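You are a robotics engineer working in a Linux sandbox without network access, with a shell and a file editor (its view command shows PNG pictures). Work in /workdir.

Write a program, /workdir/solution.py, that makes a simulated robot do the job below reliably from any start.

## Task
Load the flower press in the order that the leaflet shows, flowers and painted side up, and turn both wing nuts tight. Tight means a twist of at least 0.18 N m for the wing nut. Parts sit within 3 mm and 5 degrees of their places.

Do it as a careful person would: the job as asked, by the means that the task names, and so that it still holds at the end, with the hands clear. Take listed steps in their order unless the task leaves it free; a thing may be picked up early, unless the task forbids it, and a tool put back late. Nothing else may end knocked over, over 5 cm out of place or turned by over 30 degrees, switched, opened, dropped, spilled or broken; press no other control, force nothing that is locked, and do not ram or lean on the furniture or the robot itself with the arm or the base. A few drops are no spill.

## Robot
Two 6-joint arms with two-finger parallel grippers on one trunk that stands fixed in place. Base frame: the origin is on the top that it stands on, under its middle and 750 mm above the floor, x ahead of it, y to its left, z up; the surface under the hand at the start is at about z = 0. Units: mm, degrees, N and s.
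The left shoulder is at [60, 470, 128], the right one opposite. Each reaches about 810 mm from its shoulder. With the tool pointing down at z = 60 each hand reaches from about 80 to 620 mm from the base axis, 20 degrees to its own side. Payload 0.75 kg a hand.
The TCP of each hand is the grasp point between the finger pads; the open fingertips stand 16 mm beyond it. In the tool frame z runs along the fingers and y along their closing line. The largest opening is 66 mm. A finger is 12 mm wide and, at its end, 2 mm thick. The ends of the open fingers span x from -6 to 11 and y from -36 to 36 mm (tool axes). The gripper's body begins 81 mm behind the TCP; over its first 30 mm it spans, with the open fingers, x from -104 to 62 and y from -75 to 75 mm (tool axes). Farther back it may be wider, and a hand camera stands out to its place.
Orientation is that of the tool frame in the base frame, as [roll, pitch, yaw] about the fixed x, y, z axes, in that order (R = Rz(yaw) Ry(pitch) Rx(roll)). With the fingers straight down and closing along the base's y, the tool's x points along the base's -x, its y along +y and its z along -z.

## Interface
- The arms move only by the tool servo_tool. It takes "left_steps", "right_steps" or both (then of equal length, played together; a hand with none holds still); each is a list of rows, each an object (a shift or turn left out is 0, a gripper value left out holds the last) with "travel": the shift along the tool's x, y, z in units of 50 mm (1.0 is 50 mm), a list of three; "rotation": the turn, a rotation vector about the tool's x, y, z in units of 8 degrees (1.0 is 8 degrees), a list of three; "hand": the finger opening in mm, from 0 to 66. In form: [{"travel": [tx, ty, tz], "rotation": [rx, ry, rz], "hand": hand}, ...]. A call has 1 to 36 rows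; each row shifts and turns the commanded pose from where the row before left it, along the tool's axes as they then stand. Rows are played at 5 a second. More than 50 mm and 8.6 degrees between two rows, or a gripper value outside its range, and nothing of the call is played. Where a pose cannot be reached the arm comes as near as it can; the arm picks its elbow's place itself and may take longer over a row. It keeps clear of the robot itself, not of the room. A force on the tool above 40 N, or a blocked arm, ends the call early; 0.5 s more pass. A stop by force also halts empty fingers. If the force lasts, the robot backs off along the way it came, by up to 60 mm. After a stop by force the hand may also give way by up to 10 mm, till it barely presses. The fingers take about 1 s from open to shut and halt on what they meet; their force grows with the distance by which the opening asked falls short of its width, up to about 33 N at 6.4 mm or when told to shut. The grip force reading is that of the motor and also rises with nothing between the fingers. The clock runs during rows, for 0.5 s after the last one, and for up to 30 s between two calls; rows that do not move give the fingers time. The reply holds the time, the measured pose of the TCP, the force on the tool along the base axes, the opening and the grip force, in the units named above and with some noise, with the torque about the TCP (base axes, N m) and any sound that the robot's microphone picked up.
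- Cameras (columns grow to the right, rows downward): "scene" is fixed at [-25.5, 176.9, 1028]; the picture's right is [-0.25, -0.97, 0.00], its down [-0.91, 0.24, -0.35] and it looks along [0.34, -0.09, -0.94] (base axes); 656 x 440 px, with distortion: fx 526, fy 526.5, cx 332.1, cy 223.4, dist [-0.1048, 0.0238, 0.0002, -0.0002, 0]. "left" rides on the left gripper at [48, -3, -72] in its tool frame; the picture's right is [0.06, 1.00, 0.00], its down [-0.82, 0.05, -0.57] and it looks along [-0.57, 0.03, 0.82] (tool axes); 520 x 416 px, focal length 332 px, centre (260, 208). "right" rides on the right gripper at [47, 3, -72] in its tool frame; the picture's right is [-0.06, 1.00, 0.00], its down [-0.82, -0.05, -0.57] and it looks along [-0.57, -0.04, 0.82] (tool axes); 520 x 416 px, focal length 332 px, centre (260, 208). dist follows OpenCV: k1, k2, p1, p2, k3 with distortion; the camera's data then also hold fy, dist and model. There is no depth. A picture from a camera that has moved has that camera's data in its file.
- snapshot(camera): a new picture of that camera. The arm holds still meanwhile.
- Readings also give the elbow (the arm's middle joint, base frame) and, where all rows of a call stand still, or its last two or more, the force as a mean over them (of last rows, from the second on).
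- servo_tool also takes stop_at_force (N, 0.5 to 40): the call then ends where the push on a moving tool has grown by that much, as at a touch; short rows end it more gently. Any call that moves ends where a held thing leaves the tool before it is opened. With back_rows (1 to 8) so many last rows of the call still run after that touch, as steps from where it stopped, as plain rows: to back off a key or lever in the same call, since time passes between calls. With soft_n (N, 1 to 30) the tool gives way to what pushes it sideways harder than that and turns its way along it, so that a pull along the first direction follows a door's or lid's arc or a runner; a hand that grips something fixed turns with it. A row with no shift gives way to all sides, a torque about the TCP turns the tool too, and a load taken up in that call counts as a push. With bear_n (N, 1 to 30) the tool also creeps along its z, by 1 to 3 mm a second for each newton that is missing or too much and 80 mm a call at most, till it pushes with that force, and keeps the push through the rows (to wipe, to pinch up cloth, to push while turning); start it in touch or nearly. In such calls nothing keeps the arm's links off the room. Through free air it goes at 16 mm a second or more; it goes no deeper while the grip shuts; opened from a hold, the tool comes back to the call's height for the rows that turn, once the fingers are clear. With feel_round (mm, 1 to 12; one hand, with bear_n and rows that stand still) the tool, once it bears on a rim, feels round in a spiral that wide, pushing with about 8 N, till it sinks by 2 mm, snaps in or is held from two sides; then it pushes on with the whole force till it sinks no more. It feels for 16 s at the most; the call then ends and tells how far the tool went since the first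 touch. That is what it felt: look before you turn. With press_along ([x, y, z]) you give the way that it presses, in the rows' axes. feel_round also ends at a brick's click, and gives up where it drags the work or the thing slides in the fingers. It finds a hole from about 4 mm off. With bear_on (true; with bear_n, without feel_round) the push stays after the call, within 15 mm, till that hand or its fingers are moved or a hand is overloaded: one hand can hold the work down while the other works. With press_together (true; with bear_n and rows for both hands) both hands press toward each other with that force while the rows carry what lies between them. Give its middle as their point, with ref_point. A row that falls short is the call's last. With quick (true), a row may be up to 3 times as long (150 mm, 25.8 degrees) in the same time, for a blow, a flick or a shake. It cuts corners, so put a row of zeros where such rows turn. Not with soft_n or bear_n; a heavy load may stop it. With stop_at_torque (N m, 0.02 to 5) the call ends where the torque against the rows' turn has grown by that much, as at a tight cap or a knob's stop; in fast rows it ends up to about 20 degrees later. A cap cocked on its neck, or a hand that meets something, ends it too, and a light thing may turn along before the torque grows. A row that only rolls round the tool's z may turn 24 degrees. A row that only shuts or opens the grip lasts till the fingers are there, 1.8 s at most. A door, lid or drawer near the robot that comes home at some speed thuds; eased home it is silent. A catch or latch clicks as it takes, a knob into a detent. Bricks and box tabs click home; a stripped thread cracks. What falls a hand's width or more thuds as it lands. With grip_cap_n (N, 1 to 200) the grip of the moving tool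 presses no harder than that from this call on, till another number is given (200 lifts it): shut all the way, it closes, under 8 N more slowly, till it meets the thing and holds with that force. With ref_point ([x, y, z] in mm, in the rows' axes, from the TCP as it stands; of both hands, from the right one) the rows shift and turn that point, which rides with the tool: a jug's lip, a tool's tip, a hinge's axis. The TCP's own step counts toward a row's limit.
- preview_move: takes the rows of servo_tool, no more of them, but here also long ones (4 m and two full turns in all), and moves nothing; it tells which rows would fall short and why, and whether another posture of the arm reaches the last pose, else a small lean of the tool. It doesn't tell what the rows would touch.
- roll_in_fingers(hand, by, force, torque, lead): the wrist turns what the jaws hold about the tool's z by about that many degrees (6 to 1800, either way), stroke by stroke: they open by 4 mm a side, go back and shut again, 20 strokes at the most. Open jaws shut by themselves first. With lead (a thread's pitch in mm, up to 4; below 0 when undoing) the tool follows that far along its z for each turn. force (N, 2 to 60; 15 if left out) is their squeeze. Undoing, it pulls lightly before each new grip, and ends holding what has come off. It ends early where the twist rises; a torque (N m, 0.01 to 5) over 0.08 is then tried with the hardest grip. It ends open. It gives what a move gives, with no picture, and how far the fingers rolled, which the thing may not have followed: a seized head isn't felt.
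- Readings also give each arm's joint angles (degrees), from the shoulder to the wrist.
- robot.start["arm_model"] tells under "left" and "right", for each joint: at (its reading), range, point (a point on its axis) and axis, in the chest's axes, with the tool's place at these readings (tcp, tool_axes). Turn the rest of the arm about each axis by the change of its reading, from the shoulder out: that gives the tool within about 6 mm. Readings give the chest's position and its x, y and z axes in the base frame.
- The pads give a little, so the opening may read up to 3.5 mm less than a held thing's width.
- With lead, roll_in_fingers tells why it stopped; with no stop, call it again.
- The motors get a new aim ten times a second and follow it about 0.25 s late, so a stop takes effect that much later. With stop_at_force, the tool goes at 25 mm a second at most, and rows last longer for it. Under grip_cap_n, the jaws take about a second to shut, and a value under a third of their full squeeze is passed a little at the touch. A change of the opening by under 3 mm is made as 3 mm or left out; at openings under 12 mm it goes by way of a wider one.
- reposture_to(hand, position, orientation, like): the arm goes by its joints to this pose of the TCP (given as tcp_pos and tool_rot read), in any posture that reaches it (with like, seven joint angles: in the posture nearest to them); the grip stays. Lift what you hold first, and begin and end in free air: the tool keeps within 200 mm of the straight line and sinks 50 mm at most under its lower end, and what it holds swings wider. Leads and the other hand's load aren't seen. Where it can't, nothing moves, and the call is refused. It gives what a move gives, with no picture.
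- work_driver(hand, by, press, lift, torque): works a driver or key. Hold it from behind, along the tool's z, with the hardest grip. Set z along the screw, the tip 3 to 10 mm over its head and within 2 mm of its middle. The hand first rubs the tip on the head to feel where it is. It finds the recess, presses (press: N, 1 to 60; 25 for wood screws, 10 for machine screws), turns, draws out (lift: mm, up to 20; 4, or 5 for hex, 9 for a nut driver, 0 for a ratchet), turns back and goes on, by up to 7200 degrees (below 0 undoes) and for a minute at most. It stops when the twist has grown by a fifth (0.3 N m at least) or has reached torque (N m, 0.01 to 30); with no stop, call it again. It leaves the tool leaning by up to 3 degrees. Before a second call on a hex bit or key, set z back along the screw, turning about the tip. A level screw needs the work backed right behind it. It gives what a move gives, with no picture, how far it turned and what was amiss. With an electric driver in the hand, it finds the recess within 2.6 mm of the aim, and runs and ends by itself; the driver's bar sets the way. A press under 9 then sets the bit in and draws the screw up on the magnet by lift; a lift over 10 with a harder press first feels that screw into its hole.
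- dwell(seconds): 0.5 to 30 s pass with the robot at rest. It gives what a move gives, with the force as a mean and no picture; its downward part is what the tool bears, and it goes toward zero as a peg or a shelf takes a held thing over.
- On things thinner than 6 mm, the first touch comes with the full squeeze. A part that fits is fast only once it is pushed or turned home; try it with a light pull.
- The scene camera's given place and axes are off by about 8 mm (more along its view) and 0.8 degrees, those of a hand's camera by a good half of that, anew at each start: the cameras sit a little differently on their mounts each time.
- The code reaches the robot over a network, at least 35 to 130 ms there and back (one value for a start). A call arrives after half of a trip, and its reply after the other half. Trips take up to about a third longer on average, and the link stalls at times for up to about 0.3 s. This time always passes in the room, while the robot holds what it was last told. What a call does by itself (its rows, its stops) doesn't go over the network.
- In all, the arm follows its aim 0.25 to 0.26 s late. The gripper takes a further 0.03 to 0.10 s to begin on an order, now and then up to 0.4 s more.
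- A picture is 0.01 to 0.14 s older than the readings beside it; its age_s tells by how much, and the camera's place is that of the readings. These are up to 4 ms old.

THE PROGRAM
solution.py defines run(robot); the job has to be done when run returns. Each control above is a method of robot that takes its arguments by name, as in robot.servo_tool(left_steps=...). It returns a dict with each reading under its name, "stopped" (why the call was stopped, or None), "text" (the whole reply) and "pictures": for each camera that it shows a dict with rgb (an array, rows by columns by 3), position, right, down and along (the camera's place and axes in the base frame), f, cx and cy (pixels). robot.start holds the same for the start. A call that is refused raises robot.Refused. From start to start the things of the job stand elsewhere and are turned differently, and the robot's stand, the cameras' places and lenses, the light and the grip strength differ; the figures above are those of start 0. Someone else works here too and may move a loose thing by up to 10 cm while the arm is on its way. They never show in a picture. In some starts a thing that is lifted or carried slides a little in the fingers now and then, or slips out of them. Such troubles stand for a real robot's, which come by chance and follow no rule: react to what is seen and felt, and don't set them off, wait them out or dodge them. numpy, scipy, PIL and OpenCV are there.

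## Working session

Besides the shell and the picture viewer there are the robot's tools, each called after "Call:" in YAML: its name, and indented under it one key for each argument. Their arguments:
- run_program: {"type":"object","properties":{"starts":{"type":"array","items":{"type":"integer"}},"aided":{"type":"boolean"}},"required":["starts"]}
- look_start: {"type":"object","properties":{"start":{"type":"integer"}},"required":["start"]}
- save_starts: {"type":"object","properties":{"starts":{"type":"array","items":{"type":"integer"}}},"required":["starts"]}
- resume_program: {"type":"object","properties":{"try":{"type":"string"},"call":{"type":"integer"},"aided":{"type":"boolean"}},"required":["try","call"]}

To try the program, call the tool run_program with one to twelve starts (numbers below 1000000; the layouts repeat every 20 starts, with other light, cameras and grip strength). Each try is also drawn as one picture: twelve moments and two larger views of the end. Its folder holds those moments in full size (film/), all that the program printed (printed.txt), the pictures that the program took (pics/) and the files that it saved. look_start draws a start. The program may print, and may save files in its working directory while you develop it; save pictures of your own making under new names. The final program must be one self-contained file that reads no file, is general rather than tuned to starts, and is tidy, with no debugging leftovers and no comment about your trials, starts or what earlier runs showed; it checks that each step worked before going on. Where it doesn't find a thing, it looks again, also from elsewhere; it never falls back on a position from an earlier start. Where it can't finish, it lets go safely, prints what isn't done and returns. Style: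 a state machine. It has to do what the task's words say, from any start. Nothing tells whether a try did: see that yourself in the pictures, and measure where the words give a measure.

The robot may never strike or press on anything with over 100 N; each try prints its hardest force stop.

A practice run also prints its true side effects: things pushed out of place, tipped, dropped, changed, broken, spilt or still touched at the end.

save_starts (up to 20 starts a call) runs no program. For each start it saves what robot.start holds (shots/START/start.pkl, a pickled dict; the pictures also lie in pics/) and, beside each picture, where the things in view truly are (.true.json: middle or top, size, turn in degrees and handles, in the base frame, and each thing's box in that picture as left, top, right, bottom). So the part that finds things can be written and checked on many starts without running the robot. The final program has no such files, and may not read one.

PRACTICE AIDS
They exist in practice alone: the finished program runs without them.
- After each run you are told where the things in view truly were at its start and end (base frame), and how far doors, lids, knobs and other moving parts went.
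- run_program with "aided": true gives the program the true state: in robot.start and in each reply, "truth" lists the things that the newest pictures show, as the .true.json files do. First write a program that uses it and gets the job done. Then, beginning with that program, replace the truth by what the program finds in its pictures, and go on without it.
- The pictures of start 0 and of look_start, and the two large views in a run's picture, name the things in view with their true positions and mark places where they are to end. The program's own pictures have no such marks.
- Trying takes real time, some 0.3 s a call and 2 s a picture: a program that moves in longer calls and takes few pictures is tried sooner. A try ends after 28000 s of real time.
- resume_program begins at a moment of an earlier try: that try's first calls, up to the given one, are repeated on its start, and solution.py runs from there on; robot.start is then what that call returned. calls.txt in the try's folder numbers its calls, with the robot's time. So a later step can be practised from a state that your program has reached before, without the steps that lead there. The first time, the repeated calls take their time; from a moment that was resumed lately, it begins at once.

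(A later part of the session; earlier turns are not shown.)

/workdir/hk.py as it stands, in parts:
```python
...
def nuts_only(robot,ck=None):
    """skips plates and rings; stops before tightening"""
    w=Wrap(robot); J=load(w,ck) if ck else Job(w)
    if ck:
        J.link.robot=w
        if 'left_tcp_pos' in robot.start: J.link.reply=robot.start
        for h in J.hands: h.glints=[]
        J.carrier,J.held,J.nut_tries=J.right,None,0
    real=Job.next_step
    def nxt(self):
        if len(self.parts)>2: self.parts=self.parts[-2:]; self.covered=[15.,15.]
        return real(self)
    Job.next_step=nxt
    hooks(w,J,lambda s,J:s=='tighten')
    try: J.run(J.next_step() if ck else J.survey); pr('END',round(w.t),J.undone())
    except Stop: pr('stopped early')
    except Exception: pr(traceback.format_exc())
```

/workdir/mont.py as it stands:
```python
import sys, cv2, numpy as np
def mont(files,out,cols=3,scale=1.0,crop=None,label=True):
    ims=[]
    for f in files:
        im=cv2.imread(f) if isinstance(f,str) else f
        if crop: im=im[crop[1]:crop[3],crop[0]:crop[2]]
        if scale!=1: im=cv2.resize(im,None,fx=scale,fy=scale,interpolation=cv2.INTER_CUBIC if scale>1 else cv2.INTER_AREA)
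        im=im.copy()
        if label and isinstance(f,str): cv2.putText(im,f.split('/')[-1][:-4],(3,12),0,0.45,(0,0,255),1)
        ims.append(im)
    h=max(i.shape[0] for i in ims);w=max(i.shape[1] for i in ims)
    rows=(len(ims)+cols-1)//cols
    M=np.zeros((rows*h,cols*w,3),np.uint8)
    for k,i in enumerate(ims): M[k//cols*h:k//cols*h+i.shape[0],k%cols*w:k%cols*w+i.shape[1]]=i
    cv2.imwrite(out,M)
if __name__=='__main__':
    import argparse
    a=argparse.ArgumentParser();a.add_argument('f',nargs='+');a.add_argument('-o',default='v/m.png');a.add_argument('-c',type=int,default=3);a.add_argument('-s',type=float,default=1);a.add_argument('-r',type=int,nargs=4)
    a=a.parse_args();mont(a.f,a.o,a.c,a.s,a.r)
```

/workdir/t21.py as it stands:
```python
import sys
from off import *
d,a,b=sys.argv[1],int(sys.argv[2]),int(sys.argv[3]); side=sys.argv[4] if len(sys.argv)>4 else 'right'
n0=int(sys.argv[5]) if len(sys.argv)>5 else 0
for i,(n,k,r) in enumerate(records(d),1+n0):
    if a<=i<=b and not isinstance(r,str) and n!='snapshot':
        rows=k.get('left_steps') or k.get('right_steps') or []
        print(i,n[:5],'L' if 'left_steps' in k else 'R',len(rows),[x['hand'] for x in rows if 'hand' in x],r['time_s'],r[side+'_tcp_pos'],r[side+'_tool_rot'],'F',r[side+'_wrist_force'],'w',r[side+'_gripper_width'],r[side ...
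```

Call:
resume_program:
  try: "033_start13"
  call: 80
  aided: true

```text
start 13: the program ran to its end; ended at 172 s after 2 calls; force stops 0; side effects: none; picture: runs/038_start13/film.png
truly, at the start (base frame, mm): flower press base middle [339.0, 128.0, 41.0], turned 20.0 degrees; corrugated card middle [245.0, 320.0, 16.0], turned -89.0 degrees; lavender blotter middle [395.0, -220.0, 16.0], turned -91.0 degrees; corrugated card middle [319.0, 320.0, 16.0], turned -89.0 degrees; fern blotter middle [245.0, -220.0, 16.0], turned -90.0 degrees; corrugated card middle [395.0, 320.0, 16.0], turned -91.0 degrees; daisy blotter middle [319.0, -220.0, 16.0], turned -89.0 degrees; corrugated card middle [469.0, 320.0, 16.0], turned -91.0 degrees; painted top board middle [469.0, -220.0, 19.0], turned -90.0 degrees; bobbin spacer middle [297.0, 450.0, 12.0], turned -90.0 degrees; washer middle [247.0, -350.0, 15.0], turned -90.0 degrees; bobbin spacer middle [374.0, 500.0, 7.0], turned -114.0 degrees; washer middle [302.0, -350.0, 15.0], turned -90.0 degrees; wing nut middle [396.0, -340.0, 12.0], turned -171.0 degrees; wing nut middle [607.0, -357.0, 6.0], turned -57.0 degrees; blotter tray middle [357.0, -255.0, 9.0], turned -90.0 degrees
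truly, at the end (base frame, mm): flower press base middle [276.0, 6.0, 41.0], turned 4.0 degrees; corrugated card middle [245.0, 320.0, 16.0], turned -89.0 degrees; lavender blotter middle [395.0, -220.0, 16.0], turned -91.0 degrees; corrugated card middle [319.0, 320.0, 16.0], turned -89.0 degrees; fern blotter middle [245.0, -220.0, 16.0], turned -90.0 degrees; corrugated card middle [395.0, 320.0, 16.0], turned -91.0 degrees; daisy blotter middle [319.0, -220.0, 16.0], turned -89.0 degrees; corrugated card middle [469.0, 320.0, 16.0], turned -91.0 degrees; painted top board middle [469.0, -220.0, 19.0], turned -90.0 degrees; bobbin spacer middle [297.0, 450.0, 12.0], turned -90.0 degrees; washer middle [247.0, -350.0, 15.0], turned -90.0 degrees; washer middle [302.0, -350.0, 15.0], turned -90.0 degrees; wing nut middle [396.0, -340.0, 12.0], turned -171.0 degrees; wing nut middle [607.0, -357.0, 6.0], turned -57.0 degrees; card tray middle [357.0, 355.0, 7.0], turned -90.0 degrees; blotter tray middle [357.0, -255.0, 9.0], turned -90.0 degrees
```

```bash
cd /workdir && cat runs/038_start13/out.txt | cut -c1-200 | head -70
```

```text
STATE fetch_nut ('nut', 1) t 0 call 80 real 0 [275.1    3.98   3.58] [([276.0, 6.0, 41.0], 4.0, 0)]
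Traceback (most recent call last):
  File "/workdir/hk.py", line 91, in nuts_only
    try: J.run(J.next_step() if ck else J.survey); pr('END',round(w.t),J.undone())
         ~~~~~^^^^^^^^^^^^^^^^^^^^^^^^^^^^^^^^^^^
  File "/workdir/press.py", line 1737, in run
    state = state()
  File "/workdir/press.py", line 1844, in fetch_nut
    nut, view = self.find_nut(self.use(hand))
                ~~~~~~~~~~~~~^^^^^^^^^^^^^^^^
  File "/workdir/press.py", line 1530, in find_nut
    hand.glints = self.glints(overview) if overview else hand.glints
                  ~~~~~~~~~~~^^^^^^^^^^
TypeError: 'list' object is not callable
```

```bash
cd /workdir && sed -i "s/        for h in J.hands: h.glints=\[\]/        for h in J.hands: h.glints=[]\n        J.__dict__.pop('glints',None)/" hk.py
```

```text
(no output)
```

Call:
resume_program:
  try: "033_start13"
  call: 80
  aided: true

```text
start 13: the program ran to its end; ended at 594 s after 352 calls; force stops 0; side effects: press nut is still touched; picture: runs/039_start13/film.png
truly, at the start (base frame, mm): flower press base middle [339.0, 128.0, 41.0], turned 20.0 degrees; corrugated card middle [245.0, 320.0, 16.0], turned -89.0 degrees; lavender blotter middle [395.0, -220.0, 16.0], turned -91.0 degrees; corrugated card middle [319.0, 320.0, 16.0], turned -89.0 degrees; fern blotter middle [245.0, -220.0, 16.0], turned -90.0 degrees; corrugated card middle [395.0, 320.0, 16.0], turned -91.0 degrees; daisy blotter middle [319.0, -220.0, 16.0], turned -89.0 degrees; corrugated card middle [469.0, 320.0, 16.0], turned -91.0 degrees; painted top board middle [469.0, -220.0, 19.0], turned -90.0 degrees; bobbin spacer middle [297.0, 450.0, 12.0], turned -90.0 degrees; washer middle [247.0, -350.0, 15.0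], turned -90.0 degrees; bobbin spacer middle [374.0, 500.0, 7.0], turned -114.0 degrees; washer middle [302.0, -350.0, 15.0], turned -90.0 degrees; wing nut middle [396.0, -340.0, 12.0], turned -171.0 degrees; wing nut middle [607.0, -357.0, 6.0], turned -57.0 degrees; blotter tray middle [357.0, -255.0, 9.0], turned -90.0 degrees
truly, at the end (base frame, mm): flower press base middle [276.0, 6.0, 41.0], turned 4.0 degrees; corrugated card middle [245.0, 320.0, 16.0], turned -89.0 degrees; lavender blotter middle [395.0, -210.0, 16.0], turned -98.0 degrees; corrugated card middle [319.0, 320.0, 16.0], turned -89.0 degrees; fern blotter middle [246.0, -220.0, 16.0], turned -90.0 degrees; corrugated card middle [395.0, 320.0, 16.0], turned -91.0 degrees; daisy blotter middle [320.0, -219.0, 16.0], turned -89.0 degrees; corrugated card middle [469.0, 320.0, 16.0], turned -91.0 degrees; painted top board middle [470.0, -219.0, 19.0], turned -90.0 degrees; bobbin spacer middle [297.0, 450.0, 12.0], turned -90.0 degrees; washer middle [248.0, -350.0, 15.0], turned -90.0 degrees; washer middle [303.0, -349.0, 15.0], turned -90.0 degrees; wing nut middle [46.0, -45.0, 78.0], turned -91.0 degrees; wing nut middle [471.0, -340.0, 11.0], turned -72.0 degrees; card tray middle [357.0, 355.0, 7.0], turned -90.0 degrees; blotter tray middle [358.0, -254.0, 9.0], turned -90.0 degrees
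pass_nut: the right hand cannot reach [ 268. -144.  125.]
fetch_nut: the wing nut was missed
fetch_nut: the wing nut was missed
pass_nut: the wing nut is not to be seen between the fingers
fetch_nut: no loose wing nut is to be seen
fetch_nut: no loose wing nut is to be seen
Not done: fit a nut, fit a nut, tighten a nut, tighten a nut, put the press back
```

```bash
cd /workdir && cat runs/039_start13/out.txt | cut -c1-200 | head -70
```

```text
STATE fetch_nut ('nut', 1) t 0 call 80 real 0 [275.1    3.98   3.58] [([276.0, 6.0, 41.0], 4.0, 0)]
  nut 178 [ 602.05 -362.23    4.45  -57.63  115.2     2.56] 0.9 148.0 [([396.0, -340.0, 12.0], -171.0, 90), ([607.0, -357.0, 6.0], -57.0, 114)]
  room 178 [ 610.95 -356.33    9.47] 0.0 0.6065659933943089 0.0
  before 182 [-0.97  0.2   2.85] 0.86 66.0
  landed 198 [ 0.99 -0.11  1.52  0.17  0.11  0.02] [0.6, 1.2, 0.4]
  gripped 10.5 [  1.47 -10.52  15.54] 11.4
STATE pass_nut ('nut', 1) t 206 call 97 real 34 [275.1    3.98   3.58] [([276.0, 6.0, 41.0], 4.0, 0)]
TROUBLE 206 call 97 pass_nut the right hand cannot reach [ 268. -144.  125.] None
STATE check_base ('nut', 1) t 228 call 107 real 59 [275.1    3.98   3.58] [([276.0, 6.0, 41.0], 4.0, 0)]
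STATE fetch_base ('nut', 1) t 231 call 109 real 61 [274.87   2.95   3.36] [([276.0, 6.0, 41.0], 4.0, 0)]
STATE study ('nut', 1) t 231 call 109 real 61 [274.87   2.95   3.36] [([276.0, 6.0, 41.0], 4.0, 0)]
STATE fetch_nut ('nut', 1) t 231 call 109 real 61 [274.87   2.95   3.36] [([276.0, 6.0, 41.0], 4.0, 0)]
  nut 246 [ 394.03 -335.41   11.25 -171.41   90.29   -1.23] 0.95 155.0 [([396.0, -340.0, 12.0], -171.0, 90), ([470.0, -341.0, 11.0], -73.0, 114)]
  room 246 [ 395.79 -347.07   11.31] 0.6277756605691057 0.0 0.37259590955284555
  before 248 [ 0.13 -0.01  0.76] 0.77 63.0
  landed 262 [ 0.89  0.04  1.57 -0.1   0.47 -0.19] [0.3, -1.2, -0.8]
TROUBLE 268 call 127 fetch_nut the wing nut was missed None
STATE check_base ('nut', 1) t 275 call 131 real 99 [274.87   2.95   3.36] [([276.0, 6.0, 41.0], 4.0, 0)]
STATE fetch_base ('nut', 1) t 278 call 133 real 101 [274.83   2.6    3.33] [([276.0, 6.0, 41.0], 4.0, 0)]
STATE study ('nut', 1) t 278 call 133 real 101 [274.83   2.6    3.33] [([276.0, 6.0, 41.0], 4.0, 0)]
STATE fetch_nut ('nut', 1) t 278 call 133 real 101 [274.83   2.6    3.33] [([276.0, 6.0, 41.0], 4.0, 0)]
  nut 286 [ 385.85 -308.97    8.33 -171.84  111.04   -1.59] 0.81 123.0 [([388.0, -313.0, 11.0], -172.0, 114), ([470.0, -341.0, 11.0], -73.0, 114)]
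  before 291 [-0.22 -0.26  0.71] 0.77 59.0
  landed 305 [-0.12 -5.65 -6.6   1.06 -0.17  0.1 ] [3.7, 2.0, 5.7]
TROUBLE 312 call 148 fetch_nut the wing nut was missed None
STATE check_base ('nut', 1) t 318 call 152 real 143 [274.83   2.6    3.33] [([276.0, 6.0, 41.0], 4.0, 0)]
STATE fetch_base ('nut', 1) t 321 call 154 real 146 [274.78   3.15   3.36] [([276.0, 6.0, 41.0], 4.0, 0)]
STATE study ('nut', 1) t 321 call 154 real 146 [274.78   3.15   3.36] [([276.0, 6.0, 41.0], 4.0, 0)]
STATE fetch_nut ('nut', 1) t 321 call 154 real 146 [274.78   3.15   3.36] [([276.0, 6.0, 41.0], 4.0, 0)]
  nut 329 [ 386.69 -308.08    7.66 -173.12  113.33   -1.31] 0.85 132.0 [([389.0, -312.0, 11.0], -171.0, 114), ([471.0, -340.0, 11.0], -72.0, 114)]
  room 329 [ 387.88 -318.85   12.34] 0.33531345274390245 0.08275692327235773 0.2105738694105691
  before 332 [-0.01  0.19  1.65] 0.75 60.0
  landed 345 [0.24 0.19 1.35 0.13 0.06 0.25] [0.3, 0.2, -1.0]
  gripped 10.5 [ 2.29 10.68 19.46] 9.4
STATE pass_nut ('nut', 1) t 348 call 169 real 172 [274.78   3.15   3.36] [([276.0, 6.0, 41.0], 4.0, 0)]
  pass 355 [ 0.33  1.18 -1.11  0.53  2.15  9.66] in tool [  -6.13    0.53   46.43    3.54   -0.36 -170.68] 0.54 37.0 9.3
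TROUBLE 355 call 172 pass_nut the wing nut is not to be seen between the fingers None
STATE check_base ('nut', 1) t 381 call 184 real 217 [274.78   3.15   3.36] [([276.0, 6.0, 41.0], 4.0, 0)]
STATE fetch_base ('nut', 1) t 383 call 186 real 219 [275.01   2.78   3.36] [([276.0, 6.0, 41.0], 4.0, 0)]
STATE study ('nut', 1) t 383 call 186 real 219 [275.01   2.78   3.36] [([276.0, 6.0, 41.0], 4.0, 0)]
STATE fetch_nut ('nut', 1) t 383 call 186 real 219 [275.01   2.78   3.36] [([276.0, 6.0, 41.0], 4.0, 0)]
  nut 402 [ 314.93 -236.67   14.68  -81.51   28.22   -3.3 ] 0.35 47.0 [([295.0, -209.0, 96.0], -137.0, 94), ([471.0, -340.0, 11.0], -72.0, 114)]
  nut 412 [ 321.84 -198.29   14.45  -93.02   24.68   -1.8 ] 0.37 49.0 [([298.0, -175.0, 98.0], -133.0, 94), ([471.0, -340.0, 11.0], -72.0, 114)]
  nut 440 [ 17.83 -35.52  -0.92 -51.05 114.56   0.44] 0.39 56.0 [([43.0, -21.0, 97.0], -91.0, 94), ([471.0, -340.0, 11.0], -72.0, 114)]
  nut 442 [  4.98 -63.27   7.52  27.64 109.39  -3.53] 0.25 39.0 [([45.0, -22.0, 95.0], -91.0, 94), ([471.0, -340.0, 11.0], -72.0, 114)]
  nut 445 [ 21.58 -24.66  16.34 -87.53  30.47  -7.84] 0.56 55.0 [([48.0, -23.0, 92.0], -92.0, 94), ([471.0, -340.0, 11.0], -72.0, 114)]
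  nut 449 [ 27.61 -43.79  -2.06 -51.2  113.09  -4.25] 0.54 68.0 [([52.0, -27.0, 88.0], -92.0, 94), ([471.0, -340.0, 11.0], -72.0, 114)]
  nut 457 [   6.73  -66.5     8.98 -131.51  110.97   -0.82] 0.28 34.0 [([50.0, -33.0, 84.0], -92.0, 94), ([471.0, -340.0, 11.0], -72.0, 114)]
  nut 465 [   0.12  -74.06    5.34 -138.19  113.09    3.33] 0.29 39.0 [([42.0, -38.0, 80.0], -91.0, 94), ([471.0, -340.0, 11.0], -72.0, 114)]
TROUBLE 526 call 360 fetch_nut no loose wing nut is to be seen None
STATE check_base ('nut', 1) t 531 call 364 real 422 [275.01   2.78   3.36] [([276.0, 6.0, 41.0], 4.0, 0)]
STATE fetch_base ('nut', 1) t 534 call 367 real 427 [274.92   3.13   3.38] [([276.0, 6.0, 41.0], 4.0, 0)]
STATE study ('nut', 1) t 534 call 367 real 427 [274.92   3.13   3.38] [([276.0, 6.0, 41.0], 4.0, 0)]
STATE fetch_nut ('nut', 1) t 534 call 367 real 427 [274.92   3.13   3.38] [([276.0, 6.0, 41.0], 4.0, 0)]
  nut 540 [  15.14  -73.25   12.34 -118.09   28.86   -4.67] 0.41 53.0 [([43.0, -39.0, 81.0], -91.0, 93), ([471.0, -340.0, 11.0], -72.0, 114)]
  nut 543 [   2.65  -75.77    8.08 -135.39  111.67   -0.67] 0.29 37.0 [([44.0, -40.0, 81.0], -91.0, 93), ([471.0, -340.0, 11.0], -72.0, 114)]
  nut 545 [  26.26  -57.84   14.84 -140.12   82.66    0.19] 0.42 60.0 [([46.0, -41.0, 80.0], -91.0, 93), ([471.0, -340.0, 11.0], -72.0, 114)]
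TROUBLE 585 call 425 fetch_nut no loose wing nut is to be seen None
END 594 ['fit a nut', 'fit a nut', 'tighten a nut', 'tighten a nut', 'put the press back']
```

```bash
cd /workdir && python3 t21.py runs/039_start13 88 131 right 80 | cut -c1-170; python3 t21.py runs/039_start13 164 182 right 80 | cut -c1-170; cd runs/039_start13; ls n*.png | head -12 | tr '\n' ' '; grep -n snapshot calls.txt | sed -n 30,60p | tr '\n' ' '
```

```text
89 servo R 3 [21.0] 183.5 [611.4, -353.6, 41.9] [179.5, -1.8, 121.1] F [-7.3, -1.5, -0.9] w 21.1 0.0 
90 servo R 15 [] 187.2 [613.4, -353.5, 33.9] [177.9, -1.1, 121.4] F [11.7, 2.4, 1.3] w 21.1 0.0 
91 servo R 14 [] 190.5 [616.8, -356.3, 38.7] [177.7, -0.3, 120.9] F [-8.4, -2.1, -1.9] w 21.1 0.1 
92 servo R 14 [] 193.9 [615.6, -355.4, 38.6] [177.6, -0.1, 121.2] F [10.6, 1.9, 0.5] w 21.1 0.0 
93 servo R 8 [] 196.2 [612.3, -354.9, 19.0] [179.4, -0.8, 121.2] F [-1.8, -0.9, 2.3] w 21.1 0.0 
94 servo R 3 [] 197.4 [612.0, -355.2, 16.2] [179.6, -0.9, 121.2] F [-7.4, -1.0, 3.7] w 21.1 0.2 
95 servo R 1 [] 198.3 [611.5, -355.3, 16.5] [179.8, -1.0, 121.2] F [0.6, 1.2, 0.4] w 21.1 0.1 
96 servo R 3 [0.0] 204.3 [612.2, -355.0, 17.1] [179.7, -1.0, 121.2] F [-7.2, -0.9, 0.4] w 11.4 32.6 
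97 servo R 5 [] 205.9 [609.3, -353.2, 29.9] [-179.5, -2.1, 121.2] F [-2.2, -1.0, -4.5] w 11.4 32.8 
98 servo R 5 [] 207.6 [610.3, -351.1, 122.8] [-179.9, -2.7, 121.6] F [-16.5, -3.2, -2.9] w 11.4 32.8 
99 servo R 4 [] 209.0 [611.3, -352.3, 37.5] [-180.0, -2.2, 121.1] F [11.5, 2.4, 0.2] w 11.4 32.7 
100 servo R 15 [] 212.7 [613.0, -352.1, 24.2] [178.6, -1.5, 121.1] F [-0.5, 0.7, -1.8] w 11.4 32.6 
101 servo R 14 [] 216.1 [614.3, -354.8, 31.9] [178.2, -0.5, 121.4] F [-1.2, -0.1, -2.7] w 11.2 33.1 
102 servo R 6 [] 217.9 [612.6, -355.2, 17.5] [179.5, -0.9, 121.4] F [-4.9, -1.1, 0.8] w 11.2 33.1 
103 servo R 1 [] 218.7 [612.0, -355.2, 17.0] [179.7, -1.0, 121.4] F [10.6, 2.6, 4.5] w 11.2 33.0 
104 servo R 3 [27.2] 220.1 [612.3, -354.7, 17.3] [179.5, -1.0, 121.4] F [6.3, 0.6, 2.4] w 27.2 0.1 
105 servo R 6 [] 221.9 [610.6, -352.3, 118.4] [179.3, -1.8, 121.7] F [-13.2, -2.7, -4.4] w 27.2 0.1 
106 servo R 22 [66.0] 227.0 [269.2, -198.6, 198.7] [179.5, 1.2, -92.9] F [4.4, 7.0, 1.6] w 65.9 0.0 
107 servo L 3 [66.0] 228.2 [269.1, -198.8, 198.7] [179.4, 1.2, -92.8] F [4.0, 6.4, 0.7] w 65.9 0.0 
108 servo L 9 [66.0] 230.6 [268.9, -199.1, 198.7] [179.4, 1.2, -92.8] F [4.2, 5.2, 0.0] w 65.9 0.0 
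110 servo L 9 [66.0] 233.2 [268.5, -199.5, 198.9] [179.4, 1.2, -92.8] F [3.1, 4.5, 0.5] w 65.9 0.1 
111 servo R 14 [66.0] 236.6 [564.5, -358.9, 98.2] [177.6, 10.6, -171.1] F [1.5, 0.2, 2.6] w 65.9 0.1 
113 servo R 10 [66.0] 239.4 [591.3, -352.9, 102.1] [178.3, -6.7, -170.3] F [4.5, 1.1, 3.0] w 65.9 0.1 
115 servo R 15 [66.0] 243.2 [354.3, -348.0, 100.3] [178.0, 11.3, -162.0] F [1.0, 0.2, 4.6] w 65.9 0.1 
117 servo R 9 [66.0] 245.7 [402.2, -328.4, 107.0] [178.9, -21.2, -161.0] F [-3.2, -0.7, 2.0] w 65.9 0.0 
119 servo R 8 [66.0] 248.5 [399.8, -340.7, 51.9] [178.3, 0.7, -174.1] F [-0.4, -0.4, 3.4] w 65.9 0.1 
121 servo R 3 [21.0] 250.4 [399.5, -340.7, 51.2] [178.3, 0.8, -174.1] F [1.3, 0.5, 1.4] w 21.6 0.1 
122 servo R 15 [] 254.1 [402.6, -340.2, 41.6] [177.7, 3.3, -174.5] F [1.9, 0.5, -1.1] w 21.6 0.1 
123 servo R 14 [] 257.4 [405.1, -343.8, 44.6] [178.3, 3.3, -173.9] F [0.5, 0.1, -0.6] w 21.6 0.0 
124 servo R 8 [] 259.6 [399.6, -344.7, 23.8] [179.2, 0.1, -174.0] F [-2.3, -1.1, 1.6] w 21.6 0.1 
125 servo R 3 [] 260.9 [398.8, -344.4, 21.1] [179.1, -0.3, -174.0] F [-4.5, -1.7, 3.5] w 21.8 0.1 
126 servo R 1 [] 261.6 [398.6, -344.5, 21.2] [179.1, -0.4, -174.0] F [0.3, -1.2, -0.8] w 21.6 0.0 
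127 servo R 3 [0.0] 267.7 [399.3, -344.1, 22.0] [179.1, -0.3, -173.9] F [-0.2, -0.2, -1.7] w 13.1 32.6 
128 servo R 3 [29.1] 269.1 [399.4, -344.1, 22.0] [179.1, -0.2, -173.9] F [4.1, 1.2, -0.8] w 29.1 0.0 
129 servo R 6 [] 270.9 [397.5, -341.4, 116.6] [178.6, -1.2, -173.7] F [0.6, 1.0, -5.2] w 29.1 0.1 
130 servo R 13 [66.0] 274.1 [269.4, -203.4, 195.7] [179.3, 0.8, -92.7] F [-0.4, -1.1, -4.3] w 65.9 0.0 
131 servo L 3 [66.0] 275.3 [269.4, -203.4, 196.0] [179.3, 0.9, -92.7] F [-0.1, 0.2, -3.0] w 65.9 0.1 
164 servo R 14 [] 340.6 [396.4, -314.1, 49.9] [178.0, 3.4, -176.7] F [-1.8, -1.0, -2.5] w 21.4 0.1 
165 servo R 8 [] 342.8 [391.5, -315.2, 29.2] [179.1, 0.3, -176.7] F [-3.1, -1.1, 2.2] w 21.4 0.1 
166 servo R 3 [] 344.1 [391.1, -314.9, 26.5] [179.1, -0.1, -176.6] F [-3.2, -1.6, 0.8] w 21.4 0.1 
167 servo R 1 [] 345.0 [391.0, -315.8, 26.6] [179.3, -0.1, -176.7] F [0.3, 0.2, -1.0] w 21.4 0.0 
168 servo R 3 [0.0] 346.6 [391.9, -315.5, 27.0] [179.5, 0.1, -176.7] F [-0.4, -0.2, -0.1] w 9.4 32.7 
169 servo R 5 [] 348.2 [387.7, -314.8, 46.6] [178.9, -0.8, -176.5] F [1.3, 0.1, -5.1] w 9.4 32.9 
170 servo R 16 [] 352.0 [275.3, -141.0, 109.5] [133.8, -1.2, 177.5] F [0.9, 1.1, 3.2] w 9.3 32.7 
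171 servo L 12 [66.0] 355.0 [275.0, -141.3, 108.8] [133.8, -1.3, 177.4] F [1.0, 0.7, 3.2] w 9.3 33.0 
173 servo R 2 [] 356.2 [275.6, -157.2, 126.3] [133.4, -1.3, 177.3] F [4.5, 4.8, -2.8] w 9.3 33.2 
174 servo R 11 [] 359.1 [392.9, -311.6, 57.7] [178.4, 0.6, -176.9] F [0.8, 0.2, 3.4] w 9.3 33.6 
175 servo R 15 [] 362.7 [394.2, -311.9, 41.3] [178.0, 2.2, -176.9] F [0.1, 0.9, -1.3] w 9.3 33.4 
176 servo R 14 [] 366.1 [395.2, -315.0, 42.6] [178.7, 2.3, -176.9] F [-0.2, 0.3, -2.3] w 9.3 33.1 
177 servo R 6 [] 367.9 [391.7, -316.3, 27.9] [179.5, 0.1, -176.9] F [-3.3, -1.6, 2.7] w 9.3 33.3 
178 servo R 3 [] 369.1 [391.9, -316.1, 27.2] [179.6, -0.1, -176.9] F [-6.8, -3.5, 5.3] w 9.3 33.0 
179 servo R 1 [] 369.9 [392.1, -316.0, 27.3] [179.5, -0.1, -177.0] F [-0.4, -0.2, 0.4] w 9.3 33.2 
180 servo R 3 [25.3] 371.5 [392.9, -316.9, 27.6] [179.7, 0.1, -177.1] F [1.6, -0.6, -0.2] w 25.3 0.0 
181 servo R 5 [] 373.1 [389.4, -315.2, 117.1] [179.5, -0.6, -176.8] F [0.9, -0.4, -5.0] w 25.3 0.1 
182 servo R 14 [66.0] 376.5 [268.5, -202.1, 196.1] [179.2, 0.6, -92.8] F [-0.4, -0.1, -4.3] w 65.3 0.1 
n01_nut.png n02_before.png n03_nut.png n04_before.png n05_nut.png n06_before.png n07_nut.png n08_before.png n09_pass.png n10_nut.png n11_nut.png n12_nut.png 78:78 165.0 s snapshot 80:80 168.6 s snapshot 82:82 171.9 s snapshot 84:84 175.1 s snapshot 86:86 177.7 s snapshot 88:88 181.7 s snapshot 109:109 230.7 s snapshot 112:112 236.7 s snapshot 114:114 239.5 s snapshot 116:116 243.3 s snapshot 118:118 245.8 s snapshot 120:120 248.6 s snapshot 133:133 278.1 s snapshot 136:136 283.9 s snapshot 138:138 286.5 s snapshot 140:140 290.7 s snapshot 154:154 320.8 s snapshot 157:157 326.4 s snapshot 159:159 328.9 s snapshot 161:161 331.7 s snapshot 172:172 355.1 s snapshot 186:186 383.1 s snapshot 189:189 388.9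 s snapshot 191:191 391.4 s snapshot 193:193 394.0 s snapshot 195:195 396.6 s snapshot 197:197 399.2 s snapshot 199:199 401.7 s snapshot 201:201 404.6 s snapshot 203:203 407.1 s snapshot 205:205 409.6 s snapshot 
```

```bash
cd /workdir/runs/039_start13; ls pics/*.png | xargs -n1 basename | sed -n 5,26p | tr '\n' ' '; P=($(ls pics/*.png)); python3 /workdir/mont.py ${P[4]} ${P[8]} ${P[17]} ${P[19]} n09_pass.png n04_before.png -o /workdir/v/m.png -c 3 -s 0.8
```

```text
113_right.png 138_left.png 142_right.png 144_right.png 146_right.png 149_right.png 151_right.png 166_left.png 169_right.png 171_right.png 174_right.png 189_left.png 192_right.png 195_right.png 197_right.png 209_left.png 224_left.png 228_right.png 230_right.png 232_right.png 234_right.png 236_right.png 
```

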